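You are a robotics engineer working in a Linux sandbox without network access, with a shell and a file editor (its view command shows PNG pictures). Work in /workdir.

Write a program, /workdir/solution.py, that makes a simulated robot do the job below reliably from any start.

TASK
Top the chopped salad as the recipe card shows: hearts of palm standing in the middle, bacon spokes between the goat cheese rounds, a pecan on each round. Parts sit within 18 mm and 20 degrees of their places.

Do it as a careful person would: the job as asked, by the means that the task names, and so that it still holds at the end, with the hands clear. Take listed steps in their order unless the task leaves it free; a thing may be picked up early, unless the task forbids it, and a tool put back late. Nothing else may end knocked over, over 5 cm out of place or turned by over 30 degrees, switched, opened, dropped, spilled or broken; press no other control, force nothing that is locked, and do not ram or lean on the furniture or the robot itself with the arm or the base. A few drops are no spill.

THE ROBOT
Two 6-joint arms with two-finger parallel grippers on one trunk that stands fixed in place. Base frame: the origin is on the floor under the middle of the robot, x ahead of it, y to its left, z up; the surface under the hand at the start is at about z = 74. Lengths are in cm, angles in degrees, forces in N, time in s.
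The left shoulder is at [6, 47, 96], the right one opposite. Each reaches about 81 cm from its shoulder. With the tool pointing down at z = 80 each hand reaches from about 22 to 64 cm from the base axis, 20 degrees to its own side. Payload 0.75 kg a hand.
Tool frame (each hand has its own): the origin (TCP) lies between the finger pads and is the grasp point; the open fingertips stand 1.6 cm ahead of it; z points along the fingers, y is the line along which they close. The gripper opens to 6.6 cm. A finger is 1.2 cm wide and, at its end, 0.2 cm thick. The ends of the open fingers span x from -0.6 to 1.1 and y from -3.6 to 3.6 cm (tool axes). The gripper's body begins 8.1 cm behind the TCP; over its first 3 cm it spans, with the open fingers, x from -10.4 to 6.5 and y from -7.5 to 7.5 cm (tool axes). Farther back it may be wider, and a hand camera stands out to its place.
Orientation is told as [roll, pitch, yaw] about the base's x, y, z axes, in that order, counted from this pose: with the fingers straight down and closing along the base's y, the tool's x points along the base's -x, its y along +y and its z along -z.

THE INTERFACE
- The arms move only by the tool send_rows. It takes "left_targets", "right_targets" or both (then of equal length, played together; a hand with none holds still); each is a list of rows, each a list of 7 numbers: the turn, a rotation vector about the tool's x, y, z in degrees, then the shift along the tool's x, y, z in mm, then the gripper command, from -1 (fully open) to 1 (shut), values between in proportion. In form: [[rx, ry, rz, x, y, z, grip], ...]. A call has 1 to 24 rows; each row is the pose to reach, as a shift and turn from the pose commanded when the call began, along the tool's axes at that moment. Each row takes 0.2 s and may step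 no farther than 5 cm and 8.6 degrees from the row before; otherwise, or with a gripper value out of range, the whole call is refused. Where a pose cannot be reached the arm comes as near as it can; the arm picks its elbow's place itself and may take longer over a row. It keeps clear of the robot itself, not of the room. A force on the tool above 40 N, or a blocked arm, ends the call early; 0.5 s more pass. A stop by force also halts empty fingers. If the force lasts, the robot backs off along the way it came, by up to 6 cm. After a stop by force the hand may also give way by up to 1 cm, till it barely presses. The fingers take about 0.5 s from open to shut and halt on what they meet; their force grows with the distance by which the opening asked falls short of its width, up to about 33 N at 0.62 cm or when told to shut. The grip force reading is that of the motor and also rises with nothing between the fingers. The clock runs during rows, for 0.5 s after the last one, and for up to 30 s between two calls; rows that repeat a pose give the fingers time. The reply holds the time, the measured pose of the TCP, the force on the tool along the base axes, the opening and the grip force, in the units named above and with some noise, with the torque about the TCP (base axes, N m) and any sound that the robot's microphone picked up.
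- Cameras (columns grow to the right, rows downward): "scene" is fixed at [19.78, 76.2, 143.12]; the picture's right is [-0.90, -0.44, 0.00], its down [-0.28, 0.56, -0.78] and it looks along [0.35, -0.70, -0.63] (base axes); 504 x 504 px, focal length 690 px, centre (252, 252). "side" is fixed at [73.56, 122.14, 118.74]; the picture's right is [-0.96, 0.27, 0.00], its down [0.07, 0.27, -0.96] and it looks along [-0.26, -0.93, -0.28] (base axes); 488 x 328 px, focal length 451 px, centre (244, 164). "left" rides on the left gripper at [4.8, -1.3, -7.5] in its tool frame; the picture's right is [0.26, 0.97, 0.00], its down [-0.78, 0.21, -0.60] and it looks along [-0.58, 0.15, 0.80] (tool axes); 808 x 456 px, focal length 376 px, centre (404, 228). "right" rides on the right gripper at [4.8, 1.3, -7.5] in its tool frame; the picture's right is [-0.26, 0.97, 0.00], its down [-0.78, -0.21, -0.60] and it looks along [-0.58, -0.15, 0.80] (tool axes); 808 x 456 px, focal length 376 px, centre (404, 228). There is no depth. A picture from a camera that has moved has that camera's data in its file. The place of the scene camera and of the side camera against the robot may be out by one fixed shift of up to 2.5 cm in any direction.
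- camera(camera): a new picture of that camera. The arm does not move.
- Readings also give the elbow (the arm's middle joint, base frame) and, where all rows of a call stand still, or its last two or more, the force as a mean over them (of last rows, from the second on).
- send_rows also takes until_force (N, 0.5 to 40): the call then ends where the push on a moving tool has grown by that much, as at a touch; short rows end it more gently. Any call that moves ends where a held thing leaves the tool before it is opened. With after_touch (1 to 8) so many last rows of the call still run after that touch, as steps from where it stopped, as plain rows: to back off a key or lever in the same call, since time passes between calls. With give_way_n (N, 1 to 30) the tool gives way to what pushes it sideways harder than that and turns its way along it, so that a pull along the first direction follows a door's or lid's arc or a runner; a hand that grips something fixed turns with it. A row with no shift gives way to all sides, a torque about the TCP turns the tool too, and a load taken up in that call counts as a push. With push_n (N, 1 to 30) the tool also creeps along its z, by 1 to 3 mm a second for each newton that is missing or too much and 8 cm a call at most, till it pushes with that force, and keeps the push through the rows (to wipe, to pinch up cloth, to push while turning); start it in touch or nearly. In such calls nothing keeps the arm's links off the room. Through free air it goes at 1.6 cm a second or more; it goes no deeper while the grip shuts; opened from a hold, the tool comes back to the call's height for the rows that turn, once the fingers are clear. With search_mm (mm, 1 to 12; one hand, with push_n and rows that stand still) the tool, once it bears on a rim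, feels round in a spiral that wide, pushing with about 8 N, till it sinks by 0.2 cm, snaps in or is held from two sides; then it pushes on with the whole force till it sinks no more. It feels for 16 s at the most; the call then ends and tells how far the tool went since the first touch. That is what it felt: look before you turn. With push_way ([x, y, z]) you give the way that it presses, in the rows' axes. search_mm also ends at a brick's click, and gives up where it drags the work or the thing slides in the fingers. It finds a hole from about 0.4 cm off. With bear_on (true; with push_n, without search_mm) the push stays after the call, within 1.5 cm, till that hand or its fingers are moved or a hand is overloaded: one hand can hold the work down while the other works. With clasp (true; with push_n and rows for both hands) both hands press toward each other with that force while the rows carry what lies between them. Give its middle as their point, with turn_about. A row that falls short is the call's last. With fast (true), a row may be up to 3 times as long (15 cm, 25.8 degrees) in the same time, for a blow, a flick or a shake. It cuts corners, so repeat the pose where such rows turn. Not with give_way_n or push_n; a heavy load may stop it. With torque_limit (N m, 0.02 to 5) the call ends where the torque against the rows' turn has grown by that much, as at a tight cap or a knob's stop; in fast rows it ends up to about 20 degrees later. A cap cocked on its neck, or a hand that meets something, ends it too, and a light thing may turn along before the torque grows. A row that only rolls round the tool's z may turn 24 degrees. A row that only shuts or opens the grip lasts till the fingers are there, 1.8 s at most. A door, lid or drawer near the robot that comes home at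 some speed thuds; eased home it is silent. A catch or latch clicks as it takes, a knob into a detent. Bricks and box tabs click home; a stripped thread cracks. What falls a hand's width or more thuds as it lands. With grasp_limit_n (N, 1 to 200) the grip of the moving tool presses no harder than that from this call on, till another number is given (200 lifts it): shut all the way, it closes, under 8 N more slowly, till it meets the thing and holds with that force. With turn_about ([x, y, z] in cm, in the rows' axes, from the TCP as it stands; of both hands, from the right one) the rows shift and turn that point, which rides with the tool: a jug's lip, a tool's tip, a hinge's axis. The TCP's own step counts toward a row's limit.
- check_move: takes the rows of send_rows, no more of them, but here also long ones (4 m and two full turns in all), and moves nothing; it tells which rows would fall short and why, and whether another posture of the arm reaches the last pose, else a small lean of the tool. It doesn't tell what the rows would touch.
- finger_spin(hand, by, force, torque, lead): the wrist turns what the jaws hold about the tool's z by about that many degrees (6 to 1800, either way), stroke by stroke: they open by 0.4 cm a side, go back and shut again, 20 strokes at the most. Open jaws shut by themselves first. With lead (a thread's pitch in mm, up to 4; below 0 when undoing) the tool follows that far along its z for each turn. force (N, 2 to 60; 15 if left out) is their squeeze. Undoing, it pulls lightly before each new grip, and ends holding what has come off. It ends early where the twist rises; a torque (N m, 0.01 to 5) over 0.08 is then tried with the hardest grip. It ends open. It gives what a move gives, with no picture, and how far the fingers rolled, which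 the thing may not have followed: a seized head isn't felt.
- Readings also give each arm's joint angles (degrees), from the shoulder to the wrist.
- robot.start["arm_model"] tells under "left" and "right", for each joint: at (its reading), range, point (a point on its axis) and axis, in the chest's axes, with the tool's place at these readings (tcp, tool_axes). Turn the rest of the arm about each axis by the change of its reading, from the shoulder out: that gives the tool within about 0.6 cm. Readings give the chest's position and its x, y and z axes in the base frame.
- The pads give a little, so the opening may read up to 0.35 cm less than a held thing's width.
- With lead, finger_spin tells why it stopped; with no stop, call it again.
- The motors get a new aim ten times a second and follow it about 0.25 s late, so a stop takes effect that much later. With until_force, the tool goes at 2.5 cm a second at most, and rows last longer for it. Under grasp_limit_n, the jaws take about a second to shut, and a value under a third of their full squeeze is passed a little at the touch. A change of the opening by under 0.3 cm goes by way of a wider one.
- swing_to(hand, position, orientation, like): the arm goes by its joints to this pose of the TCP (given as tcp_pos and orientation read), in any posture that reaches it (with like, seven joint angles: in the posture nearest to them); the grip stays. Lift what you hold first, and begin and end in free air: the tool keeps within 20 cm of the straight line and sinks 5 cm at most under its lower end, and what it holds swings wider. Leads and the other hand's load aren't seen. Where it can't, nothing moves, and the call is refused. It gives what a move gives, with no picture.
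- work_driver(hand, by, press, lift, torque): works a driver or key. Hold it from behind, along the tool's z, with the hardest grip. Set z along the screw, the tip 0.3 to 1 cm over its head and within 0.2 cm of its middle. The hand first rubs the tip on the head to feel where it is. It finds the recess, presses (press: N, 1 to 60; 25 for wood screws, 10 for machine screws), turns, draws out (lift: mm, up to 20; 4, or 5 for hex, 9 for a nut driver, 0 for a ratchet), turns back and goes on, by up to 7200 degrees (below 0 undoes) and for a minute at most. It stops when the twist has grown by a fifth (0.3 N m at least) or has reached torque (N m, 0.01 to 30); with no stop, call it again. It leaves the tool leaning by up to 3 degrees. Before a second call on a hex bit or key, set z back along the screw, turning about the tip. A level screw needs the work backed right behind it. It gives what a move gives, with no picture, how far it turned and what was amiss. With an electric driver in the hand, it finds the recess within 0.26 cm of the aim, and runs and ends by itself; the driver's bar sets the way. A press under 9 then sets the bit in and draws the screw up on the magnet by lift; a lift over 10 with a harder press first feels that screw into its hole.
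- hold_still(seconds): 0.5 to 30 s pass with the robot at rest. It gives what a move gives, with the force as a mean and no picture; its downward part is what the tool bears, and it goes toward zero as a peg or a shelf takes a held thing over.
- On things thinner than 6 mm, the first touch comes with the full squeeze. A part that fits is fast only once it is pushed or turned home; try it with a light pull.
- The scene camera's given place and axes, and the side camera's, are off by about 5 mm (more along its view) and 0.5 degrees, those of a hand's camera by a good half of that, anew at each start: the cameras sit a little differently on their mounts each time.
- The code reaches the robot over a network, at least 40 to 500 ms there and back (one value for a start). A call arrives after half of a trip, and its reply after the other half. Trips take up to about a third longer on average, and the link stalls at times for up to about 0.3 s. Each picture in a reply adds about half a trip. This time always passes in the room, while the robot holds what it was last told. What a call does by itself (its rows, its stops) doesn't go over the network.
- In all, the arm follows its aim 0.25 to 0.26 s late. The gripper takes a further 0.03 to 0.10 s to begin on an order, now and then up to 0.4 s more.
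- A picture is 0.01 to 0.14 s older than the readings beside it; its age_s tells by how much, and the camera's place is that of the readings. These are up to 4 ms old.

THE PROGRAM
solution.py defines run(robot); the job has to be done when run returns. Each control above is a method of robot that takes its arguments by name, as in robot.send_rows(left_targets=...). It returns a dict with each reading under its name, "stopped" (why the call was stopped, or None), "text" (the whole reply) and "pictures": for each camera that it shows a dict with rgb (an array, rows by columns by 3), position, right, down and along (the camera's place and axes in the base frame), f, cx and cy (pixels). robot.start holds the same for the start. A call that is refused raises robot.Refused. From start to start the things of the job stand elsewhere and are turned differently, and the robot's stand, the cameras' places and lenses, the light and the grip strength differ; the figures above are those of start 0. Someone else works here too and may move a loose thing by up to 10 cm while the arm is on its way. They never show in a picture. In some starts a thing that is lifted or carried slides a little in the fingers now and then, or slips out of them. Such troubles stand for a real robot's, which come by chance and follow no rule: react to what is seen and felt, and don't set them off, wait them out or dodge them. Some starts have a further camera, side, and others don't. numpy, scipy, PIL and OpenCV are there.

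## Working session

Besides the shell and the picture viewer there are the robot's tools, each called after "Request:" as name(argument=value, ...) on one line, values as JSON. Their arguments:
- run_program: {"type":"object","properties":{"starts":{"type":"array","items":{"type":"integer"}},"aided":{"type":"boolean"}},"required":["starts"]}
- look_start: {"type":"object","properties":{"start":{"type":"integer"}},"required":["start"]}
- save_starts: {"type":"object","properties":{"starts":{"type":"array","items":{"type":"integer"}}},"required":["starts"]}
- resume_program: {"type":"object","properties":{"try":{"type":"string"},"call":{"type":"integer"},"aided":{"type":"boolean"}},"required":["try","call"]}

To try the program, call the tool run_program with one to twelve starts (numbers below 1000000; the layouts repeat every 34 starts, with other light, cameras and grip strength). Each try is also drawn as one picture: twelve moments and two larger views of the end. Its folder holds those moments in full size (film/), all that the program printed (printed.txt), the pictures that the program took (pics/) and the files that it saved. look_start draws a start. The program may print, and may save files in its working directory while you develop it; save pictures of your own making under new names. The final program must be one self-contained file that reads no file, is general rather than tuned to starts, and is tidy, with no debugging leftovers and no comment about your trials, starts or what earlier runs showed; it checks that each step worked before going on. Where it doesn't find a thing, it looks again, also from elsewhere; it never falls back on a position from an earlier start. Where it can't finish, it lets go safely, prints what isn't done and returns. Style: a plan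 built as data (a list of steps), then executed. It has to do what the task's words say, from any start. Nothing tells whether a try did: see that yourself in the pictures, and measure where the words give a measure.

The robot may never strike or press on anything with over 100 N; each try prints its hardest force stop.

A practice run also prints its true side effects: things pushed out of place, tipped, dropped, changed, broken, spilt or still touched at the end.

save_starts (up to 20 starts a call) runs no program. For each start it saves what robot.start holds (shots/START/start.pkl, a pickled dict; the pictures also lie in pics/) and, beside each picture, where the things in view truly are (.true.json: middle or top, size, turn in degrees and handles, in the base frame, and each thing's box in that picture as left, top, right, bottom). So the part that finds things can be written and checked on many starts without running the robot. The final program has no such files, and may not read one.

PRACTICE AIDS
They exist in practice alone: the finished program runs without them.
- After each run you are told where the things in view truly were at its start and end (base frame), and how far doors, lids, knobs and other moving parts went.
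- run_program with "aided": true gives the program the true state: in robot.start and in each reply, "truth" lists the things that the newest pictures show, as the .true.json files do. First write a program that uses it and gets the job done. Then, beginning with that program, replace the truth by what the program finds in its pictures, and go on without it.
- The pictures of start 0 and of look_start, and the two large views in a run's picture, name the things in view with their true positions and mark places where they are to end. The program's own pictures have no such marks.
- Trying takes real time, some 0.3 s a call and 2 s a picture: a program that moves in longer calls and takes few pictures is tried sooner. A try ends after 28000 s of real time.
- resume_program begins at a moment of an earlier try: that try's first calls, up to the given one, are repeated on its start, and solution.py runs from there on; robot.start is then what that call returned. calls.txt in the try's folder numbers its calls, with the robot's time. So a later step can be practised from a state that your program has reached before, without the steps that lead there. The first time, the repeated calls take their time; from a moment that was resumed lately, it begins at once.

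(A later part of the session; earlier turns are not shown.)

Request:
run_program(starts=[0,19], aided=true)

```text
start 0: the program ran to its end; ended at 1547 s after 717 calls; force stops 0; side effects: none; picture: runs/010_start0/film.png
truly, at the start (base frame, cm): salad plate middle [54.5, 5.0, 75.4], turned -90.0 degrees; heart of palm piece middle [26.7, 13.6, 75.3], turned -11.0 degrees; heart of palm piece middle [53.0, 26.6, 76.3], turned 159.0 degrees; heart of palm piece middle [35.4, 15.3, 75.3], turned -135.0 degrees; bacon strip middle [57.5, -40.4, 74.5], turned 45.0 degrees; bacon strip middle [50.2, -13.0, 75.5], turned 84.0 degrees; bacon strip middle [51.8, -29.4, 75.5], turned 80.0 degrees; goat cheese round middle [63.0, 42.7, 75.8], turned -9.0 degrees; goat cheese round middle [61.0, 35.8, 75.8], turned -21.0 degrees; goat cheese round middle [59.0, 28.9, 75.8], turned -13.0 degrees; candied pecan middle [45.1, -15.5, 75.5], turned 27.0 degrees; candied pecan middle [46.3, -23.5, 75.5], turned -5.0 degrees; candied pecan middle [46.0, -31.9, 75.5], turned 178.0 degrees; white prep board middle [51.0, -23.5, 74.5], turned -90.0 degrees; maple prep board middle [57.2, 36.9, 74.5], turned -106.0 degrees
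truly, at the end (base frame, cm): salad plate middle [54.5, 5.0, 75.4], turned -90.0 degrees; heart of palm piece middle [53.9, 6.3, 78.1], turned 144.0 degrees; heart of palm piece middle [56.4, 5.1, 78.1], turned 60.0 degrees; heart of palm piece middle [52.8, 3.6, 78.1], turned -54.0 degrees; bacon strip middle [57.6, -0.6, 77.3], turned -59.0 degrees; bacon strip middle [57.6, 11.1, 77.3], turned 59.0 degrees; bacon strip middle [48.2, 5.5, 77.3], turned 179.0 degrees; goat cheese round middle [51.4, 10.5, 77.6], turned -13.0 degrees; goat cheese round middle [51.2, -0.7, 77.6], turned -76.0 degrees; goat cheese round middle [59.4, 6.1, 77.6], turned -45.0 degrees; candied pecan middle [45.0, -15.6, 75.5], turned 26.0 degrees; candied pecan middle [46.2, -23.5, 75.5], turned -5.0 degrees; candied pecan middle [60.6, 3.7, 77.9], turned 16.0 degrees; maple prep board middle [57.2, 36.9, 74.5], turned -106.0 degrees; white prep board middle [50.9, -23.5, 74.5], turned -90.0 degrees
Not finished: not everything was found. Not in place: 1 x heart of palm, 1 x goat cheese round, 3 x pecan

start 19: the program ran to its end; ended at 935 s after 405 calls; force stops 0; side effects: none; picture: runs/010_start19/film.png
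truly, at the start (base frame, cm): salad plate middle [44.1, 4.8, 75.4], turned -1.0 degrees; heart of palm piece middle [40.2, 21.8, 75.3], turned -35.0 degrees; heart of palm piece middle [49.3, 43.8, 76.3], turned -45.0 degrees; heart of palm piece middle [64.3, 9.2, 75.3], turned -136.0 degrees; bacon strip middle [60.0, -26.0, 75.5], turned 75.0 degrees; bacon strip middle [57.9, -39.1, 75.0], turned -55.0 degrees; bacon strip middle [36.5, -18.4, 74.5], turned 151.0 degrees; goat cheese round middle [52.3, 48.9, 75.4], turned -86.0 degrees; goat cheese round middle [50.9, 31.9, 75.8], turned 73.0 degrees; goat cheese round middle [50.7, 25.7, 75.8], turned 4.0 degrees; candied pecan middle [57.3, -15.2, 75.5], turned 22.0 degrees; candied pecan middle [53.8, -20.0, 75.5], turned 162.0 degrees; candied pecan middle [51.9, -26.9, 75.5], turned -178.0 degrees; maple prep board middle [46.7, 37.0, 74.5], turned -99.0 degrees; white prep board middle [57.7, -24.2, 74.5], turned -108.0 degrees
truly, at the end (base frame, cm): salad plate middle [44.1, 4.8, 75.4], turned -1.0 degrees; heart of palm piece middle [45.3, 3.9, 78.1], turned -59.0 degrees; heart of palm piece middle [42.6, 3.9, 78.1], turned -78.0 degrees; heart of palm piece middle [44.7, 6.4, 78.1], turned 166.0 degrees; bacon strip middle [50.0, 8.0, 77.3], turned 29.0 degrees; bacon strip middle [38.6, 8.2, 77.3], turned 149.0 degrees; bacon strip middle [44.0, -2.0, 77.3], turned -90.0 degrees; goat cheese round middle [44.3, 11.4, 77.6], turned -82.0 degrees; goat cheese round middle [38.0, 1.7, 77.6], turned 14.0 degrees; goat cheese round middle [49.8, 1.5, 77.6], turned -96.0 degrees; candied pecan middle [44.0, 11.5, 78.9], turned 93.0 degrees; candied pecan middle [49.8, 1.2, 78.9], turned 146.0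 degrees; candied pecan middle [38.0, 1.5, 78.9], turned 30.0 degrees; maple prep board middle [46.7, 37.0, 74.5], turned -99.0 degrees; white prep board middle [57.7, -24.2, 74.5], turned -108.0 degrees
The salad is topped.
```

```bash
cd /workdir && ls && ls runs | tail -8 && wc -l src/*.py dev/*.py && cat runs/010_start0/trace.txt | head -300
```

```text
build.sh
cache
dev
pics
runs
shots
solution.py
src
start0
009_start18
009_start3
009_start36
009_start4
009_start7
009_start8
010_start0
010_start19
   243 src/10_arm.py
   210 src/20_view.py
   353 src/30_find.py
   162 src/40_plan.py
   282 src/50_job.py
    61 dev/ba.py
    30 dev/ba2.py
    28 dev/base.py
    16 dev/big.py
     6 dev/card.py
    10 dev/card2.py
    36 dev/card3.py
    29 dev/collect.py
    18 dev/crops.py
    10 dev/ex.py
    25 dev/fing.py
    41 dev/kin0.py
    27 dev/load.py
     8 dev/m2.py
    11 dev/mont.py
    24 dev/mount.py
    44 dev/p1.py
    21 dev/pnp.py
    23 dev/surv.py
     7 dev/sv.py
    25 dev/t1.py
    19 dev/t2.py
    27 dev/t3.py
    21 dev/t4.py
    14 dev/tab.py
    12 dev/top.py
    61 dev/trace.py
    87 dev/v1.py
    40 dev/v2.py
  2031 total
   0.0 SURVEY
  78.4 cal 0.065 [-0.66  0.27 -0.25  4.09  2.93  2.07  0.09  0.1  -0.15 -0.3   0.15  0.25] [ 1.52 -0.11  0.15 -1.92 -1.24 -3.33  0.13 -0.04  0.15 -0.07  0.12  0.05]
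  78.4   search [3, 3, 3, 3]
  78.4 plate [54.1  5.7 76.8] 1 
       b[ 57.83 -39.75  74.41] t0 y45 q0.96
       b[ 52.04 -28.79  75.46] t0 y81 q0.95
       b[ 50.22 -12.35  75.37] t0 y84 q0.94
       g[62.13 43.61 75.74] t0 y-22 q0.85
       g[58.33 29.72 75.86] t0 y-25 q0.85
       g[60.23 36.64 75.78] t0 y-20 q0.82
       p[ 46.42 -23.05  75.37] t0 y-3 q0.98
       p[ 45.09 -15.06  75.38] t0 y26 q0.98
       p[ 46.23 -31.45  75.41] t0 y0 q0.94
       h[52.31 27.38 76.38] t0 y-48 q0.78
       h[26.14 14.02 75.42] t0 y-30 q0.72
       h[34.83 15.74 75.25] t0 y-2 q0.70
  78.4 AGAIN h[52.31 27.38 76.38] t0 y-48 q0.78 [52.31 27.38 76.38]
 119.2   search [3, 3, 3, 3]
 119.2   -> h[52.25 27.35 76.3 ] t0 y-38 q0.81  TRUE[53.  26.6 76.3] t0 y159
 119.2 PICK call 53 left cost 0.6 h[52.25 27.35 76.3 ] t0 y-38 q0.81 => h[56.2   5.74 78.1 ] t0 y1 q0.00
 122.6   confirm h[52.29 27.38 76.3 ] t0 y-38 q0.96  TRUE[53.  26.6 76.3] t0 y159
 128.0   ease [52.5  27.54 75.66] lean22 slack 13.3 short [0.06 0.01 0.05] calls 3 aim-pose [ 0.66 -0.06 -0.09] F [-4.1, 3.8, 0.8]
 131.3   picked True w 2.29
 136.2   hold  w 2.29 shift [-0.01  0.01  0.26] turn [-0.46  4.12 -4.23]
 153.6    !call 68 stopped in row 4 (left hand): the force on the tool changed by as much [-7.9, 5.8, 0.8] w 2.29 []
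 153.6   ease [56.29  5.61 77.79] lean18 slack 1.6 short [ 0.05  0.06 -0.01] calls 3 aim-pose [0.42 0.14 0.01] F [-7.9, 5.8, 0.8]
 158.4   placed h[56.    5.76 78.08] t0 y-24 q1.00 err [-0.2   0.02 -0.02]  TRUE[56.5  5.1 78.1] t0 y60
 158.4 PICK call 72 left cost 0.7 h[34.83 15.74 75.25] t0 y-2 q0.70 => h[53.08  3.86 78.1 ] t0 y-119 q0.00
 162.0   confirm h[34.68 15.75 75.25] t0 y-2 q0.54  TRUE[35.4 15.3 75.3] t0 y-135
 167.8   ease [34.74 15.49 74.6 ] lean22 slack 24.5 short [-0.06  0.    0.03] calls 3 aim-pose [ 0.35  0.   -0.74] F [-3.3, 3.0, 2.0]
 170.7   picked True w 2.28
 183.7   hold  w 2.28 shift [-0.02  0.01 -0.09] turn [-1.29 -2.52  0.74]
 189.1    !call 86 stopped in row 3 (left hand): the force on the tool changed by as much [5.0, -5.6, 1.1] w 2.28 []
 189.1   ease [53.43  3.89 77.49] lean25 slack 2.0 short [0.09 0.06 0.13] calls 3 aim-pose [0.11 0.27 0.03] F [5.0, -5.6, 1.1]
 193.8   placed h[52.92  3.85 78.1 ] t0 y-37 q0.99 err [-0.17 -0.01 -0.  ]  TRUE[53.3  3.1 78.1] t0 y-55
 193.8 PICK call 90 left cost 0.5 h[26.14 14.02 75.42] t0 y-30 q0.72 => h[53.02  7.5  78.1 ] t0 y120 q0.00
 201.6   confirm h[26.12 14.   75.42] t0 y-30 q0.89  TRUE[26.7 13.6 75.3] t0 y-11
 206.9   ease [25.96 14.09 74.74] lean14 slack 16.2 short [-0.09  0.06 -0.03] calls 3 aim-pose [-0.43  0.23 -1.05] F [0.3, -1.3, 1.9]
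 209.7   picked True w 2.29
 218.4   hold  w 2.29 shift [-0.08  0.    0.19] turn [ -2.85 -11.71   3.19]
 225.8   ease [53.2   7.26 77.78] lean26 slack 8.1 short [-0.22  0.13 -0.02] calls 5 aim-pose [-0.23  0.62 -0.97] F [2.6, -2.9, 5.3]
 230.5   placed h[53.49  6.89 78.22] t9 y-17 q1.00 err [ 0.47 -0.61  0.12]  TRUE[53.9  6.3 78.1] t0 y144
 230.5 REVIEW
 243.9 h[53.46  6.99 78.24] t0 y-22 q0.69 ; h[53.06  3.91 78.15] t11 y-42 q0.70 ; h[56.07  5.8  78.07] t0 y-13 q0.65
 243.9 PICK call 116 right cost 3.9 b[ 52.04 -28.79  75.46] t0 y81 q0.95 => b[33.  -9.  74.5] t0 y-120 q0.00
 264.1   confirm b[ 52.08 -28.69  75.46] t0 y80 q0.96  TRUE[ 51.8 -29.4  75.5] t0 y80
 269.2   ease [ 52.08 -28.69  75.12] lean0 slack 10.6 short [-0.01 -0.    0.01] calls 3 aim-pose [-0.12 -0.15 -0.63] F [-0.7, 0.2, 2.8]
 276.9 AGAIN b[ 52.08 -28.69  75.46] t0 y80 q0.96 [ 52.08 -28.69  75.46]
 288.5   search [3, 3, 3, 3]
 288.5   -> b[ 57.2  -23.48  75.33] t0 y86 q0.96  TRUE[ 57.1 -24.2  75.5] t0 y85
 288.5   picked False w 6.61
 288.5 PICK call 132 right cost 4.0 b[ 57.83 -39.75  74.41] t0 y45 q0.96 => b[33.  -9.  74.5] t0 y-30 q0.00
 305.8   confirm b[ 57.9  -39.77  74.41] t0 y48 q0.99  TRUE[ 57.5 -40.4  74.5] t0 y45
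 310.6   ease [ 57.9  -39.77  74.12] lean0 slack 7.9 short [ 0.06  0.08 -0.03] calls 3 aim-pose [ 0.35 -0.16 -0.2 ] F [-4.7, 0.4, 1.2]
 313.3   picked True w 2.14
 325.4   hold  w 2.14 shift [ 0.05 -0.06 -0.01] turn [ 0.03  2.12 -1.29]
 330.9   ease [32.91 -9.02 74.24] lean2 slack 13.4 short [ 0.04  0.05 -0.06] calls 3 aim-pose [-0.05  0.06 -0.72] F [1.0, 0.4, 2.5]
 335.7   placed b[32.95 -9.27 74.44] t0 y-30 q1.00 err [-0.05 -0.27 -0.06]  TRUE[33.2 -9.5 74.5] t0 y-33
 335.7 PICK call 152 left cost 1.3 b[32.95 -9.27 74.44] t0 y-30 q1.00 => b[57.55 -0.04 77.3 ] t0 y-58 q0.00
 347.3   confirm b[33.07 -9.11 74.44] t0 y-31 q0.96  TRUE[33.2 -9.5 74.5] t0 y-33
 354.4   ease [33.1  -9.12 74.42] lean37 slack 7.9 short [-0.09  0.06  0.09] calls 5 aim-pose [-0.01  0.1  -0.45] F [0.2, -3.6, 0.4]
 357.1   picked True w 2.16
 361.8   hold  w 2.16 shift [-0.   -0.   -0.17] turn [ 0.2  -4.46 -0.67]
 368.1    !call 169 stopped in row 2 (left hand): the force on the tool changed by as much [-4.1, 2.1, 0.8] w 2.16 []
 368.1   ease [57.62 -0.15 77.21] lean33 slack 1.0 short [ 0.1   0.12 -0.15] calls 4 aim-pose [ 0.12  0.41 -0.62] F [-4.1, 2.1, 0.8]
 372.8   placed b[57.32  0.01 77.36] t0 y-62 q0.96 err [-0.23  0.05  0.06]  TRUE[57.7 -0.7 77.3] t0 y-60
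 372.8 AGAIN b[ 50.22 -12.35  75.37] t0 y84 q0.94 [ 50.22 -12.35  75.37]
 397.0   search [3, 3, 3, 3]
 397.0   -> b[ 50.07 -12.33  75.35] t0 y84 q0.98  TRUE[ 50.1 -13.   75.5] t0 y84
 397.0 PICK call 180 right cost 3.9 b[ 50.07 -12.33  75.35] t0 y84 q0.98 => b[33.   0.  74.5] t0 y0 q0.00
 412.7   confirm b[ 50.09 -12.5   75.35] t0 y86 q0.96  TRUE[ 50.1 -13.   75.5] t0 y84
 417.5   ease [ 50.09 -12.5   75.12] lean0 slack 4.3 short [ 0.    0.03 -0.04] calls 3 aim-pose [ 0.06 -0.11 -0.41] F [1.7, 1.0, 5.4]
 420.4   picked True w 2.15
 432.8   hold  w 2.15 shift [ 0.21 -0.05 -0.06] turn [-0.26  4.54 -0.92]
 440.7   ease [32.75 -0.05 74.2 ] lean4 slack 5.4 short [-0.02 -0.08 -0.11] calls 5 aim-pose [-0.18 -0.16 -0.68] F [2.0, 3.3, 9.6]
 445.5   placed b[33.04 -0.33 74.54] t0 y1 q1.00 err [ 0.04 -0.33  0.04]  TRUE[33.3 -0.6 74.5] t0 y-1
 445.5 PICK call 201 left cost 1.2 b[33.04 -0.33 74.54] t0 y1 q1.00 => b[57.35 11.56 77.3 ] t0 y60 q0.00
 457.4   confirm b[32.77 -0.09 74.54] t0 y0 q0.99  TRUE[33.3 -0.6 74.5] t0 y-1
 465.0   ease [32.73 -0.09 74.26] lean7 slack 4.2 short [ 0.05 -0.05  0.15] calls 5 aim-pose [-0.27  0.28 -1.47] F [-1.7, 2.1, 0.8]
 467.7   picked True w 2.14
 472.8   hold  w 2.14 shift [0.06 0.   0.08] turn [ 0.25 -1.69 -0.1 ]
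 476.5    !call 216 stopped in row 4 (left hand): the force on the tool changed by as much [-0.9, 0.4, 0.8] w 2.14 []
 477.6    !call 217 stopped in row 2 (left hand): the force on the tool changed by as much [7.1, -4.0, -1.3] w 2.14 []
 477.6   ease [57.38 11.57 77.32] lean11 slack 0.3 short [ 0.15 -0.01  0.03] calls 3 aim-pose [ 0.18  0.43 -0.06] F [7.1, -4.0, -1.3]
 482.4   placed b[57.24 11.79 77.24] t0 y59 q1.00 err [-0.11  0.23 -0.06]  TRUE[57.6 11.1 77.3] t0 y59
 482.4 PICK call 221 right cost 3.0 b[ 57.2  -23.48  75.33] t0 y86 q0.96 => b[47.4   5.58 77.3 ] t0 y-179 q0.00
 501.4   confirm b[ 57.2  -23.52  75.33] t0 y84 q0.89  TRUE[ 57.1 -24.2  75.5] t0 y85
 505.0    !call 226 stopped in row 3 (right hand): the force on the tool changed by as muc [4.6, 2.6, 0.5] w 3.89 []
 507.6   ease [ 57.2  -23.58  75.25] lean14 slack 0.9 short [-0.09 -0.   -0.07] calls 4 aim-pose [ 0.13 -0.42  0.11] F [3.6, 1.5, 4.5]
 510.4   picked True w 2.15
 518.2   hold  w 2.15 shift [0.16 0.   0.12] turn [-0.02  3.36 -0.38]
 524.0    !call 237 stopped in row 3 (right hand): the force on the tool changed by as muc [-7.1, -7.8, 0.9] w 2.15 []
 524.0   ease [47.58  5.6  77.6 ] lean22 slack 0.9 short [-0.25 -0.34 -0.88] calls 4 aim-pose [ 0.14 -0.04  0.02] F [-7.1, -7.8, 0.9]
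 528.8   placed b[47.78  6.   77.52] t14 y-178 q0.90 err [0.38 0.42 0.22]  TRUE[48.2  5.4 77.3] t0 y179
 528.8 REVIEW
 547.3 b[57.25  0.17 77.41] t12 y-58 q0.92 ; h[53.47  6.98 78.18] t0 y-21 q0.69 ; h[53.05  3.92 78.15] t9 y-10 q0.73 ; h[56.08  5.77 78.02] t0 y-13 q0.64 ; b[47.69  6.12 77.25] t0 y-178 q0.91 ; b[57.13 11.9  77.34] t0 y59 q0.96
 547.3 PICK call 248 left cost 1.2 g[58.33 29.72 75.86] t0 y-25 q0.85 => g[60.8   5.82 77.6 ] t0 y1 q0.00
 552.7   confirm g[58.31 29.72 75.86] t0 y-25 q0.98  TRUE[59.  28.9 75.8] t0 y-13
 559.3   ease [58.58 29.74 75.51] lean37 slack 16.6 short [0.05 0.03 0.06] calls 3 aim-pose [ 0.03  0.86 -0.4 ] F [-3.7, 1.1, 2.0]
 562.2   picked True w 3.7
 566.9   hold  w 3.7 shift [ 0.15 -0.07  0.29] turn [-2.43 -1.9   1.73]
 572.3   ease [60.76  5.76 77.66] lean39 slack 3.5 short [ 0.02  0.07 -0.03] calls 3 aim-pose [-0.18  0.7  -1.  ] F [0.2, -0.5, 1.3]
 577.0   placed g[60.66  5.7  77.42] t0 y-24 q0.93 err [-0.14 -0.12 -0.18]  TRUE[61.   4.8 77.6] t0 y-28
 577.0 PICK call 264 left cost 1.1 g[60.23 36.64 75.78] t0 y-20 q0.82 => g[50.85 -0.16 77.6 ] t0 y-119 q0.00
 590.6   confirm g[60.18 36.63 75.78] t0 y-21 q0.99  TRUE[61.  35.8 75.8] t0 y-21
 598.1   ease [60.36 36.56 75.33] lean22 slack 13.1 short [-0.11 -0.01  0.11] calls 5 aim-pose [-0.44  0.83 -0.33] F [3.1, -0.4, 3.6]
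 600.9   picked True w 3.73
 606.3   hold  w 3.71 shift [-0.05  0.01  0.34] turn [ 1.18  0.04 -1.6 ]
 611.4   ease [50.9  -0.26 77.8 ] lean23 slack 3.3 short [-0.04 -0.09  0.03] calls 3 aim-pose [-0.31  0.49 -0.97] F [-0.3, 0.6, 2.6]
 616.1   placed g[50.73 -0.05 77.44] t0 y-24 q0.98 err [-0.12  0.11 -0.16]  TRUE[51.2 -0.7 77.6] t0 y-76
 616.1 PICK call 284 left cost 0.4 g[62.13 43.61 75.74] t0 y-22 q0.85 => g[50.65 11.44 77.6 ] t0 y120 q0.00
 620.7   confirm g[62.09 43.58 75.74] t0 y-21 q0.88  TRUE[63.  42.7 75.8] t0 y-9
 625.9   ease [62.09 43.58 75.12] lean0 slack 3.9 short [0.   0.06 0.1 ] calls 3 aim-pose [-0.47  1.23 -0.56] F [1.8, -0.2, 1.9]
 629.0   picked True w 3.68
 634.8   hold  w 3.67 shift [-0.1   0.09  0.24] turn [-3.75 -3.57  1.88]
 639.3    !call 296 stopped in row 4 (left hand): the force on the tool changed by as much [-2.5, 1.3, -1.0] w 3.67 []
 639.3   ease [50.77 11.32 77.3 ] lean5 slack 4.9 short [-0.11  0.08 -1.27] calls 3 aim-pose [ 0.14  0.47 -0.03] F [-2.5, 1.3, -1.0]
 643.9   placed g[50.84 11.49 76.96] t0 y-14 q0.81 err [ 0.19  0.05 -0.64]  TRUE[51.4 10.4 77.6] t0 y-13
 643.9 REVIEW
 656.5 b[57.23  0.12 77.43] t0 y-57 q0.95 ; g[50.87 11.21 77.49] t0 y-19 q0.79 ; g[60.79  5.6  77.48] t0 y-29 q0.65 ; g[50.68 -0.28 77.24] t0 y-22 q0.74 ; h[53.44  7.   78.21] t0 y-31 q0.66 ; h[52.54  4.47 78.13] t11 y-25 q0.74 ; h[56.24  5.68 78.09] t10 y-6 q0.65 ; b[47.69  6.12 77.26] t0 y-178 q0.91 ; b[57.07 11.91 77.4 ] t0 y59 q0.97
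 656.5 PICK call 306 right cost 4.0 p[ 46.23 -31.45  75.41] t0 y0 q0.94 => p[33.   -9.   74.45] t0 y59 q0.00
 677.7   confirm p[ 45.99 -31.43  75.41] t0 y0 q0.99  TRUE[ 45.8 -31.9  75.5] t0 y178
 682.6   ease [ 45.99 -31.43  75.12] lean0 slack 16.7 short [-0.09  0.    0.  ] calls 3 aim-pose [ 0.04 -0.24 -0.63] F [-4.6, -1.4, 3.1]
 685.5   picked True w 1.98
 690.4   hold  w 1.98 shift [0.29 0.04 0.05] turn [-0.86  1.47 -1.15]
 695.9   ease [33.19 -8.77 74.31] lean1 slack 13.3 short [ 0.02  0.05 -0.02] calls 3 aim-pose [-0.26 -0.16 -0.92] F [1.2, 0.5, 0.9]
 700.7   placed p[32.95 -9.25 74.52] t0 y57 q1.00 err [-0.05 -0.25  0.07]  TRUE[33.2 -9.5 74.5] t0 y-122
 700.7 PICK call 324 left cost 1.5 p[32.95 -9.25 74.52] t0 y57 q1.00 => p[60.79  5.71 78.85] t0 y1 q0.00
 712.3   confirm p[32.84 -9.09 74.52] t0 y56 q0.99  TRUE[33.2 -9.5 74.5] t0 y-122
 715.4    !call 330 stopped in row 2 (left hand): the force on the tool changed by as much [1.2, -1.2, 0.1] w 3.86 []
 716.7    !call 331 stopped in row 3 (left hand): the force on the tool changed by as much [3.4, -4.3, -1.2] w 3.86 []
 716.7   ease [32.84 -9.08 74.52] lean37 slack 3.3 short [-0.19 -0.61 -0.94] calls 3 aim-pose [ 0.37  0.21 -0.24] F [3.4, -4.3, -1.2]
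 719.9 AGAIN p[32.84 -9.09 74.52] t0 y56 q0.99 [32.84 -9.09 74.52]
 740.0   search [3, 3, 3, 3]
 740.0   -> p[33.07 -9.21 74.46] t0 y58 q0.99  TRUE[33.2 -9.5 74.5] t0 y-122
 740.0   picked False w 3.86
 740.0 PICK call 341 left cost 1.5 p[33.07 -9.21 74.46] t0 y58 q0.99 => p[60.79  5.71 78.85] t0 y1 q0.00
 755.3   confirm p[32.87 -9.09 74.46] t0 y58 q0.99  TRUE[33.2 -9.5 74.5] t0 y-122
 760.0   ease [32.88 -9.09 74.46] lean37 slack 3.5 short [-0.09 -0.04  0.  ] calls 3 aim-pose [ 0.27 -0.06 -0.71] F [-4.5, 6.7, 2.3]
 762.9   picked True w 1.98
 772.1   hold  w 1.98 shift [0.03 0.   0.13] turn [-1.14 -1.94  5.34]
 777.1   ease [60.73  5.73 79.08] lean36 slack 2.6 short [-0.03 -0.06 -0.1 ] calls 3 aim-pose [-0.08  0.59 -1.39] F [1.4, -0.6, 2.2]
 782.0 AGAIN p[60.79  5.71 78.85] t0 y1 q0.00 [60.79  5.71 78.85]
 796.2   search [3, 3, 3, 3]
 796.2   -> p[59.02  6.7  78.84] t0 y-5 q1.00  TRUE[59.5  5.9 78.9] t0 y-5
 796.2   placed p[60.79  5.71 78.85] t0 y1 q0.00 err [0. 0. 0.]  TRUE[59.5  5.9 78.9] t0 y-5
 796.2 PICK call 367 left cost 2.2 p[59.02  6.7  78.84] t0 y-5 q1.00 => p[60.79  5.71 78.85] t0 y1 q0.00
 800.2   confirm p[59.03  6.8  78.84] t0 y-9 q0.99  TRUE[59.5  5.9 78.9] t0 y-5
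 808.0    !call 374 stopped in row 2 (left hand): the force on the tool changed by as much [-1.7, 1.8, 1.1] w 3.88 []
 808.0   ease [59.03  6.8  78.85] lean37 slack 3.4 short [-0.14  0.09  0.07] calls 5 aim-pose [ 0.23  0.82 -0.78] F [-1.7, 1.8, 1.1]
 810.9   picked True w 2.0
 814.1   hold  w 2.0 shift [ 0.23 -0.03  0.14] turn [-1.86 -3.57  3.82]
 819.3   ease [60.53  5.65 78.81] lean41 slack 1.6 short [-0.11  0.   -0.07] calls 3 aim-pose [ 0.    0.96 -1.63] F [1.7, -1.1, 2.5]
 823.8 AGAIN p[60.79  5.71 78.85] t0 y1 q0.00 [60.79  5.71 78.85]
 836.8   search [3, 3, 3, 3]
 836.8   -> p[59.67  6.63 78.85] t0 y7 q0.99  TRUE[60.1  5.8 78.9] t0 y5
 836.8   placed p[60.79  5.71 78.85] t0 y1 q0.00 err [0. 0. 0.]  TRUE[60.1  5.8 78.9] t0 y5
 836.8 PICK call 391 left cost 1.4 p[59.67  6.63 78.85] t0 y7 q0.99 => p[60.79  5.71 78.85] t0 y1 q0.00
 842.5   confirm p[59.99  6.77 78.85] t0 y2 q0.97  TRUE[60.1  5.8 78.9] t0 y5
 848.8   ease [59.93  6.77 78.9 ] lean45 slack 3.5 short [-0.1  -0.02 -0.01] calls 4 aim-pose [ 0.23  0.76 -1.19] F [-6.5, 6.4, 1.3]
 851.5   picked True w 2.01
 854.5   hold  w 2.01 shift [0.58 0.13 0.33] turn [ 5.52 13.68  1.64]
 859.9    !call 404 stopped in row 4 (left hand): the force on the tool changed by as much [-0.5, 1.1, -0.3] w 2.01 []
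 859.9   ease [60.85  5.55 79.75] lean51 slack 1.8 short [ 0.23 -0.08  0.62] calls 3 aim-pose [ 0.41  0.64 -0.02] F [-0.5, 1.1, -0.3]
 864.7 AGAIN p[60.79  5.71 78.85] t0 y1 q0.00 [60.79  5.71 78.85]
 879.2   search [3, 3, 3, 2]
 879.2 SURVEY
 972.0   search [3, 3, 3, 2]
1078.8   search [2, 3, 3, 2]
1190.7   search [3, 3, 3, 2]
1301.2   search [3, 3, 3, 2]
1410.7   search [3, 3, 3, 2]
1518.6   search [3, 3, 3, 2]
1546.7 END cpu 208 pictures 235 calls 717
```

```bash
cd /workdir && cat src/10_arm.py src/20_view.py
```

```text
"""Top the chopped salad as the recipe card shows.

Both hand cameras survey the table.  The same pictures calibrate the arms against the
marble's veins and locate the plate and the parts.  The recipe is a list of steps; each is
carried out by planned picks and places, and is checked in new pictures.
Lengths are in cm, angles in degrees, all in the base frame unless told otherwise.
"""
from copy import copy
from dataclasses import dataclass
from itertools import combinations, islice, product

import cv2
import numpy as np
from numpy.linalg import norm
from scipy.optimize import least_squares, linear_sum_assignment
from scipy.spatial.transform import Rotation

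# ---------------------------------------------------------------- geometry

TABLE = 74.0
UP = np.array([0.0, 0.0, 1.0])
DOWN = np.diag([-1.0, 1.0, -1.0])      # tool axes with the fingers straight down
TIP = np.array([0.38, 0.0, 1.6])       # the point between the fingertips, tool frame
TIP_CORNER = np.array([0.87, 3.35, 1.6])
FULL_OPENING = 6.6
TOUCH, SQUEEZE = 7.0, 12.0             # forces in N


def unit(v):
    return v / np.maximum(norm(v, axis=-1, keepdims=True), 1e-9)


def wrap(angle, period=360.0):
    return (angle + period / 2) % period - period / 2


def heading(angle):
    a = np.radians(angle)
    return np.stack([np.cos(a), np.sin(a), 0 * a], axis=-1)


def bearing(v):
    return np.degrees(np.arctan2(v[..., 1], v[..., 0]))


def angle_between(a, b):
    return np.degrees(np.arccos(np.clip((unit(a) * unit(b)).sum(-1), -1, 1)))


def turn(rotvec):
    v = np.asarray(rotvec, float)
    return Rotation.from_rotvec(v.reshape(-1, 3), degrees=True).as_matrix().reshape(*v.shape, 3)


def rotvec_of(axes):
    return Rotation.from_matrix(axes).as_rotvec(degrees=True)


def apply(axes, v):
    return (axes @ np.asarray(v, float)[..., None])[..., 0]


def swing(a, b):
    """The shortest turn that takes direction a to direction b."""
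    return turn(unit(np.cross(a, b)) * angle_between(a, b)[..., None])


def tool_axes(yaw, pitch=0.0, roll=0.0):
    """Tool axes whose closing line lies across yaw and is inclined by roll."""
    angles = np.stack(np.broadcast_arrays(yaw, roll, pitch), axis=-1)
    axes = Rotation.from_euler("ZXY", angles.reshape(-1, 3), degrees=True).as_matrix()
    return axes.reshape(*angles.shape, 3) @ DOWN


def leaning_axes(lean, yaw):
    """Tool axes turned by yaw, then leant so that the fingers point along lean."""
    return turn([lean[1], -lean[0], 0]) @ turn(UP * yaw) @ DOWN


# ---------------------------------------------------------------- arms

class Trouble(Exception):
    """Something that keeps a step from being finished."""


class Arm:
    """One arm.  Poses are true poses of the point between the fingertips and the tool's axes."""

    def __init__(self, robot, side):
        self.robot, self.side, self.reply = robot, side, robot.start
        self.sign = 1 if side == "left" else -1
        model, chest = robot.start["arm_model"][side], np.array(robot.start["chest position"])
        points, tcp = np.array(model["point"]) + chest, np.array(model["tcp"]) + chest
        self.shoulder = points[1]
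        self.upper, self.fore = norm(points[3] - points[1]), norm(points[5] - points[3])
        self.hand = norm(tcp - points[5])
        self.reach = self.upper + self.fore - 0.6
        axes, picture = Rotation.from_matrix(np.transpose(model["tool_axes"])).as_matrix(), robot.start["pictures"][side]
        self.mount_place = axes.T @ (picture["position"] - tcp)
        self.mount_axes = axes.T @ camera_axes(picture)
        self.errors = np.zeros(12)         # six joint offsets, the camera's turn and its shift
        self.marble = np.array([5.2, 0.11, 0.07], np.float32)
        self.aim = (tcp, DOWN)             # the commanded TCP pose, as the motors count it
        self.opening = FULL_OPENING

    def linkage(self, tcp, axes):
        """Axis and pivot of each of the six joints at a TCP pose."""
        wrist = tcp - self.hand * axes[..., 2]
        span = norm(wrist - self.shoulder, axis=-1, keepdims=True)
        out = (wrist - self.shoulder) / span
        across = unit(np.cross(UP, out))
        along = (self.upper ** 2 - self.fore ** 2 + span ** 2) / (2 * span)
        elbow = self.shoulder + along * out + np.sqrt(np.maximum(self.upper ** 2 - along ** 2, 0)) * np.cross(out, across)
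        forearm = unit(wrist - elbow)
        hinge = unit(np.cross(forearm, axes[..., 2]))
        return [(UP, self.shoulder), (across, self.shoulder), (across, elbow),
                (forearm, wrist), (hinge, wrist), (axes[..., 2], wrist)]

    def with_offsets(self, tcp, axes, offsets):
        for (axis, pivot), offset in zip(self.linkage(tcp, axes)[::-1], offsets[::-1]):
            change = turn(axis * offset)
            tcp, axes = pivot + apply(change, tcp - pivot), change @ axes
        return tcp, axes

    def true_camera(self, tcp, axes, errors):
        tcp, axes = self.with_offsets(tcp, axes, errors[:6])
        return tcp + apply(axes, self.mount_place + errors[9:]), axes @ turn(errors[6:9]) @ self.mount_axes

    def slack(self, tip, axes):
        """How much farther the wrist could stretch; negative where the pose is out of bounds."""
        tcp = tip - apply(axes, TIP)
        _, (across, _), _, (forearm, wrist), (hinge, _), _ = self.linkage(tcp, axes)
        bend = angle_between(forearm, axes[..., 2])
        fit = (angle_between(hinge, axes[..., 1]) < 163) & (angle_between(hinge, across) < 75)
        fit &= (bend > 15) & (bend < 118) & (norm((wrist - self.shoulder)[..., :2], axis=-1) > 17)
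        return np.where(fit, self.reach - norm(wrist - self.shoulder, axis=-1), -99.0)

    def reading(self):
        angles = Rotation.from_euler("xyz", self.reply[self.side + "_orientation"], degrees=True)
        return np.array(self.reply[self.side + "_tcp_pos"], float), angles.as_matrix() @ DOWN

    def true_pose(self, tcp, axes):
        tcp, axes = self.with_offsets(tcp, axes, self.errors[:6])
        return tcp + axes @ TIP, axes

    @property
    def pose(self):
        return self.true_pose(*self.reading())

    @property
    def aimed(self):
        return self.true_pose(*self.aim)

    @property
    def width(self):
        return self.reply[self.side + "_width"]

    def coordinates(self, tip, axes):
        """Place, lean and yaw, the yaw counted so that paths avoid the wrist's end stops."""
        lean = swing(-UP, axes[:, 2])
        tilt = rotvec_of(lean)
        outward = bearing(tip - (self.hand + TIP[2]) * axes[:, 2] - self.shoulder)
        return np.r_[tip, -tilt[1], tilt[0], outward + wrap(bearing(-(lean.T @ axes)[:, 0]) - outward)]

    def motor_pose(self, coordinates):
        """The TCP pose to command, leant outward as far as the arm's length calls for."""
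        tip, lean, yaw = coordinates[:3], coordinates[3:5].copy(), coordinates[5]
        for _ in range(40):
            axes = leaning_axes(lean, yaw)
            wrist = tip - axes @ TIP - self.hand * axes[:, 2] - self.shoulder
            excess = norm(wrist) - self.reach - 0.3
            if excess < 0.01:
                break
            lean += unit(wrist[:2]) * min(2.5 * excess, 4.0)
        return self.with_offsets(tip - axes @ TIP, axes, -self.errors[:6])

    def path(self, poses, step):
        """Motor poses through the given poses, close enough together to serve as rows."""
        rows, here = [self.aim], self.coordinates(*self.aimed)
        for pose in poses:
            there = self.coordinates(*pose)
            change = there - here
            count = int(max(norm(change[:3]) / step, (norm(change[3:5]) + abs(change[5])) / 7.5)) + 1
            for count in range(count, count + 30):
                leg = [self.motor_pose(here + change * (i + 1) / count) for i in range(count)]
                if all(norm(b[0] - a[0]) < 4.8 and norm(rotvec_of(a[1].T @ b[1])) < 8.3
                       for a, b in zip([rows[-1]] + leg, leg)):
                    break
            rows, here = rows + leg, there
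        return rows[1:]

    def send(self, poses, openings, **options):
        """Play motor poses as rows.  Returns False if the robot did not play them to the end."""
        for first in range(0, len(poses), 20):
            chunk, (tcp, axes) = poses[first:first + 20], self.aim
            rows = [[*rotvec_of(axes.T @ a), *(axes.T @ (p - tcp) * 10), 1 - 2 * opening / FULL_OPENING]
                    for (p, a), opening in zip(chunk, openings[first:])]
            self.reply = self.robot.send_rows(**{self.side + "_targets": np.array(rows).tolist()}, **options)
            self.opening = openings[first + len(chunk) - 1]
            reached, reached_axes = self.reading()
            if self.reply["stopped"] or norm(reached - chunk[-1][0]) > 4:
                self.aim = self.nearest_on_path([self.aim] + chunk, reached, reached_axes)
                return False
            self.aim = chunk[-1]
        return True

    @staticmethod
    def nearest_on_path(poses, tcp, axes):
        """Where a stop has left the command: on the rows' line, as far as the tool got."""
        along = [(a[0] + share * (b[0] - a[0]), a[1] @ turn(share * rotvec_of(a[1].T @ b[1])))
                 for a, b in zip(poses, poses[1:]) for share in np.linspace(0, 1, 11)]
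        best = min(along, key=lambda pose: norm(pose[0] - tcp) + 0.05 * norm(rotvec_of(pose[1].T @ axes)))
        return best if norm(best[0] - tcp) < 2.5 else (tcp, axes)

    def move(self, *poses, opening=None, step=3.5, hold=1, **options):
        rows = self.path(poses, step)
        rows += [rows[-1]] * hold
        opening = self.opening if opening is None else float(np.clip(opening, 0, FULL_OPENING))
        return self.send(rows, [opening] * len(rows), **options)

    def ease_to(self, tip, axes, back, opening=None):
        """Come to a pose from tip + back, making up for how the soft joints trail their aim.

        The last part of the way is felt.  Returns by how much the fingertips fall short.
        """
        stages = [back, unit(back) * 0.7, 0.0, 0.0, 0.0]
        for number, stage in enumerate(stages):
            error = tip + stage - self.pose[0]
            if number > 2 and norm(error) < 0.13:
                break
            options = {"step": 0.5, "until_force": TOUCH} if number else {"step": 2.0}
            if not self.move((self.aimed[0] + error, axes), opening=opening, **options) and number > 1:
                break
        return tip - self.pose[0]

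    def grip(self, opening, **options):
        self.opening = opening
        return self.send([self.aim] * 4, [opening] * 4, **options)

    def look(self):
        return View(self, self.robot.camera(camera=self.side)["pictures"][self.side])


# ---------------------------------------------------------------- pictures and calibration

# Outline of a finger in the tool frame: x, distance outward from its pad, z.
FINGER = np.array([[-0.15, 0, 1.6], [0.9, 0, 1.6], [-0.15, 0.2, 1.6], [0.9, 0.2, 1.6],
                   [-0.9, 0, -3.4], [2.2, 0, -3.4], [-0.9, 2.0, -3.4], [2.2, 2.0, -3.4],
                   [-1.3, 0, -5.5], [3.1, 0, -5.5], [-1.3, 2.7, -5.5], [3.1, 2.7, -5.5]])
OPPONENTS = np.array([[1 / 3, 0, 1], [1 / 3, 1, -1], [1 / 3, -1, 0]], np.float32)


def camera_axes(picture):
    axes = np.transpose([picture["right"], picture["down"], picture["along"]])
    return Rotation.from_matrix(axes).as_matrix()


def dilate(mask, size):
    disc = cv2.getStructuringElement(cv2.MORPH_ELLIPSE, (size, size))
    return cv2.dilate(mask.astype(np.uint8), disc) > 0


def blur(image, sigma):
    return cv2.GaussianBlur(image.astype(np.float32), (0, 0), sigma)


def sample(image, pixels):
    """The image's values at any array of pixel positions; zero outside it."""
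    count = pixels.size // 2
    block = np.zeros((count // 512 + 1, 512, 2), np.float32)
    block.reshape(-1, 2)[:count] = np.clip(pixels, -9999, 9999).reshape(-1, 2)
    values = cv2.remap(image, block, None, cv2.INTER_LINEAR).reshape(-1, *image.shape[2:])[:count]
    return values.reshape(*pixels.shape[:-1], *image.shape[2:]).astype(np.float32)


def flat_grid(middle, half, spacing, height):
    """Level points around middle, indexed by x and then by y."""
    xs, ys = (m + np.arange(-round(h / spacing), round(h / spacing) + 1) * spacing
              for m, h in zip(middle, np.broadcast_to(half, 2)))
    return np.stack(np.broadcast_arrays(xs[:, None], ys[None], height), axis=-1)


class View:
    """A hand camera's picture, with the camera's calibrated pose."""

    def __init__(self, arm, picture):
        self.arm, self.rgb, self.width = arm, picture["rgb"], arm.width
        self.focal, self.centre = picture["f"], np.array([picture["cx"], picture["cy"]]) - 0.5
        axes = camera_axes(picture) @ arm.mount_axes.T
        self.reading = (picture["position"] - axes @ arm.mount_place, axes)
        self.locate()
        fingers = np.zeros(self.rgb.shape[:2], np.uint8)
        for side in (-1, 1):
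            outline = self.tip + ((FINGER + [0, self.width / 2, 0]) * [1, side, 1] - TIP) @ self.tool.T
            cv2.fillConvexPoly(fingers, cv2.convexHull(self.project(outline).astype(np.int32)), 1)
        clear = ~dilate(fingers | (dilate(fingers, 41) & self.dark_parts()), 9)
        self.masked = np.dstack([cv2.GaussianBlur(self.rgb, (0, 0), 0.7), clear.astype(np.uint8) * 255])

    def locate(self):
        self.place, self.axes = self.arm.true_camera(*self.reading, self.arm.errors)
        self.tip, self.tool = self.arm.true_pose(*self.reading)

    def depth(self, points):
        return (points - self.place) @ self.axes[:, 2]

    def project(self, points):
        local = (points - self.place) @ self.axes
        return local[..., :2] / np.maximum(local[..., 2:], 0.05) * self.focal + self.centre

    def rays(self, pixels):
        """Directions of pixels in the camera's own axes."""
        flat = (pixels - self.centre) / self.focal
        return np.concatenate([flat, np.ones_like(flat[..., :1])], axis=-1)

    def on_level(self, pixels, height):
        rays = self.rays(pixels) @ self.axes.T
        return self.place + rays * (height - self.place[2]) / np.minimum(rays[..., 2:], -1e-3)

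    def colours(self, points):
        """Brightness, yellowness and redness against the marble's, and whether each point is in view."""
        values = sample(self.masked, self.project(points))
        return np.log(values[..., :3] + 10) @ OPPONENTS - self.arm.marble, values[..., 3] > 250

    def dark_parts(self):
        """The large dark regions that reach the picture's lower edge: the fingers."""
        value = blur(self.rgb.max(axis=2), 0.8)
        dark = ~dilate(value > np.percentile(value, 25) + 38, 3)
        count, labels = cv2.connectedComponents(dilate(dark, 3).astype(np.uint8))
        return np.isin(labels, [n for n in np.unique(labels[-1]) if n])

    def fingertip_corner(self, side):
        """Ray to the outer corner of an open finger's tip, or None if it doesn't stand out."""
        expected = self.project(self.tip + self.tool @ (TIP_CORNER * [1, side, 1] - TIP))
        pixels = np.argwhere(self.dark_parts())[:, ::-1]
        pixels = pixels[norm(pixels - expected, axis=1) < 55]
        if len(pixels) < 100:
            return None
        corner = pixels[np.argmax(pixels @ [-0.7 * side, -1])]
        return self.rays(corner.astype(float)) if norm(corner - expected) < 40 else None

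    def vein_features(self):
        """SIFT features of the bare marble, seen from above: table points, rays and descriptors."""
        scale, size = 11.0, 640
        middle = self.place[:2] + self.axes[:2, 2] * 14
        offsets = (np.arange(size) - size / 2) / scale
        grid = np.stack(np.broadcast_arrays(middle[0] + offsets[None], middle[1] + offsets[:, None], TABLE), axis=-1)
        colour = sample(blur(self.rgb, 0.8), self.project(grid))
        grey = colour.mean(axis=2)
        inside = (grid[..., 0] > 20) & (grid[..., 0] < 72) & (abs(grid[..., 1]) < 56) & (norm(grid - self.place, axis=2) < 48)
        inside &= grey > 65
        if inside.sum() < 5000:
            return None
        tint = colour / (grey[..., None] + 1)
        foreign = inside & (norm(tint - np.median(tint[inside], axis=0), axis=2) > 0.16)
        bare = (~dilate(~inside, 7) & ~dilate(~dilate(~foreign, 3), 25)).astype(np.float32)
        level = blur(grey * bare, 13) / (blur(bare, 13) + 1e-4)
        veins = np.clip(128 + 700 * bare * (grey / (level + 1) - 1), 0, 255).astype(np.uint8)
        keys, descriptors = cv2.SIFT_create(1200, contrastThreshold=0.012).detectAndCompute(
            veins, (~dilate(bare == 0, 9)).astype(np.uint8))
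        if len(keys) < 12:
            return None
        flat = middle + (np.array([key.pt for key in keys]) - size / 2) / scale
        return flat, self.rays(self.project(np.c_[flat, np.full(len(flat), TABLE)])), descriptors


def match_veins(first, second, radius):
    """Index pairs of features that show the same spot of the table."""
    near = (norm(first[0][:, None] - second[0][None], axis=2) < radius).astype(np.uint8)
    pairs = np.array([(m[0].queryIdx, m[0].trainIdx) for m in cv2.BFMatcher().knnMatch(first[2], second[2], 2, near)
                      if len(m) == 2 and m[0].distance < min(0.72 * m[1].distance, 270)])
    if len(pairs) < 10:
        return []
    _, agree = cv2.findHomography(first[0][pairs[:, 0]], second[0][pairs[:, 1]], cv2.RANSAC, 0.15)
    if agree is None or agree.sum() < 10:
        return []
    return np.random.default_rng(0).permutation(pairs[agree.ravel() > 0])[:30]


def calibrate(arms, views):
    """Fit the arms' joint offsets and camera mounts so that all views agree on the table.

    Returns the typical disagreement that is left.
    """
    features = [view.vein_features() for view in views]
    links = [(i, j, features[i][1][a], features[j][1][b]) for i, j in combinations(range(len(views)), 2)
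             if features[i] and features[j] for a, b in match_veins(features[i], features[j], 9.0)]
    if len(links) < 150:
        return np.inf
    first, second, first_rays, second_rays = map(np.array, zip(*links))
    own = [np.array([view.arm is arm for view in views]) for arm in arms]
    tcps, tools = (np.array(part) for part in zip(*[view.reading for view in views]))
    corners = []
    for n, side in product(range(len(arms)), (-1, 1)):
        seen = [view.fingertip_corner(side) for view in views if view.arm is arms[n] and view.width > FULL_OPENING - 0.1]
        seen = [ray for ray in seen if ray is not None]
        if seen:
            corners.append((n, TIP_CORNER * [1, side, 1], np.median(seen, axis=0)))
    spread = np.tile([0.6, 0.3, 0.4, 3, 3, 3] + [0.4] * 3 + [0.3, 0.3, 0.4], len(arms))

    def gaps(errors):
        places, axes = np.zeros_like(tcps), np.zeros_like(tools)
        for arm, mine, error in zip(arms, own, errors):
            places[mine], axes[mine] = arm.true_camera(tcps[mine], tools[mine], error)
        spots = []
        for index, rays in ((first, first_rays), (second, second_rays)):
            rays = apply(axes[index], rays)
            spots.append(places[index, :2] + rays[:, :2] * (TABLE - places[index, 2:]) / rays[:, 2:])
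        return spots[0] - spots[1]

    def residuals(flat, tolerance):
        errors = flat.reshape(-1, 12)
        gap = gaps(errors)
        size = np.maximum(norm(gap, axis=1, keepdims=True) / tolerance, 1e-6)
        parts = [(gap * np.sqrt(np.log1p(size ** 2)) / size / 0.3).ravel(), flat / spread]
        for n, corner, ray in corners:
            local = (corner - arms[n].mount_place - errors[n, 9:]) @ turn(errors[n, 6:9]) @ arms[n].mount_axes
            parts.append((local[:2] / local[2] - ray[:2]) / 0.004)
        return np.concatenate(parts)

    flat = np.concatenate([arm.errors for arm in arms])
    for tolerance in (2.0, 0.5, 0.15):
        flat = least_squares(residuals, flat, args=(tolerance,), x_scale=spread, max_nfev=25).x
    for arm, error in zip(arms, flat.reshape(-1, 12)):
        arm.errors = error
    for view in views:
        view.locate()
    return float(np.median(norm(gaps(flat.reshape(-1, 12)), axis=1)))


def balance(arm, views):
    """Take the marble's colour in this arm's camera as neutral."""
    table = flat_grid((46, 0), (24, 54), 1.0, TABLE)
    values = np.concatenate([sample(view.masked, view.project(table)).reshape(-1, 4) for view in views if view.arm is arm])
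    values = values[(values[:, 3] > 250) & (values[:, :3].max(axis=1) > 80), :3]
    colours = np.log(values + 10) @ OPPONENTS
    plain = (values.max(axis=1) < 250) & (norm(colours[:, 1:] - [0.11, 0.07], axis=1) < 0.16)
    if plain.sum() > 100:
        arm.marble = np.median(colours[plain], axis=0)


# Survey poses of the left hand, mirrored for the right: fingertips, lean, yaw.
SURVEY = [((34, 22, 91), (0, 0), -130), ((50, 30, 97), (-9, 4), -60), ((58, 30, 97), (19, -6), -30),
          ((58, 18, 97), (17, -10), 0), ((46, 42, 92), (-10, 1), 30), ((30, 26, 88), (0, 0), 60),
          ((38, 22, 97), (16, -12), 110), ((54, 10, 97), (16, -12), 110), ((58, 38, 97), (20, -3), 140),
          ((38, 34, 97), (19, -8), 120)]
REST = ((27, 40, 98), (0, 0), 0)


def mirrored(arm, pose):
    tip, lean, yaw = pose
    return np.multiply(tip, [1.0, arm.sign, 1]), leaning_axes(np.multiply(lean, [1, arm.sign]), yaw * arm.sign)
```

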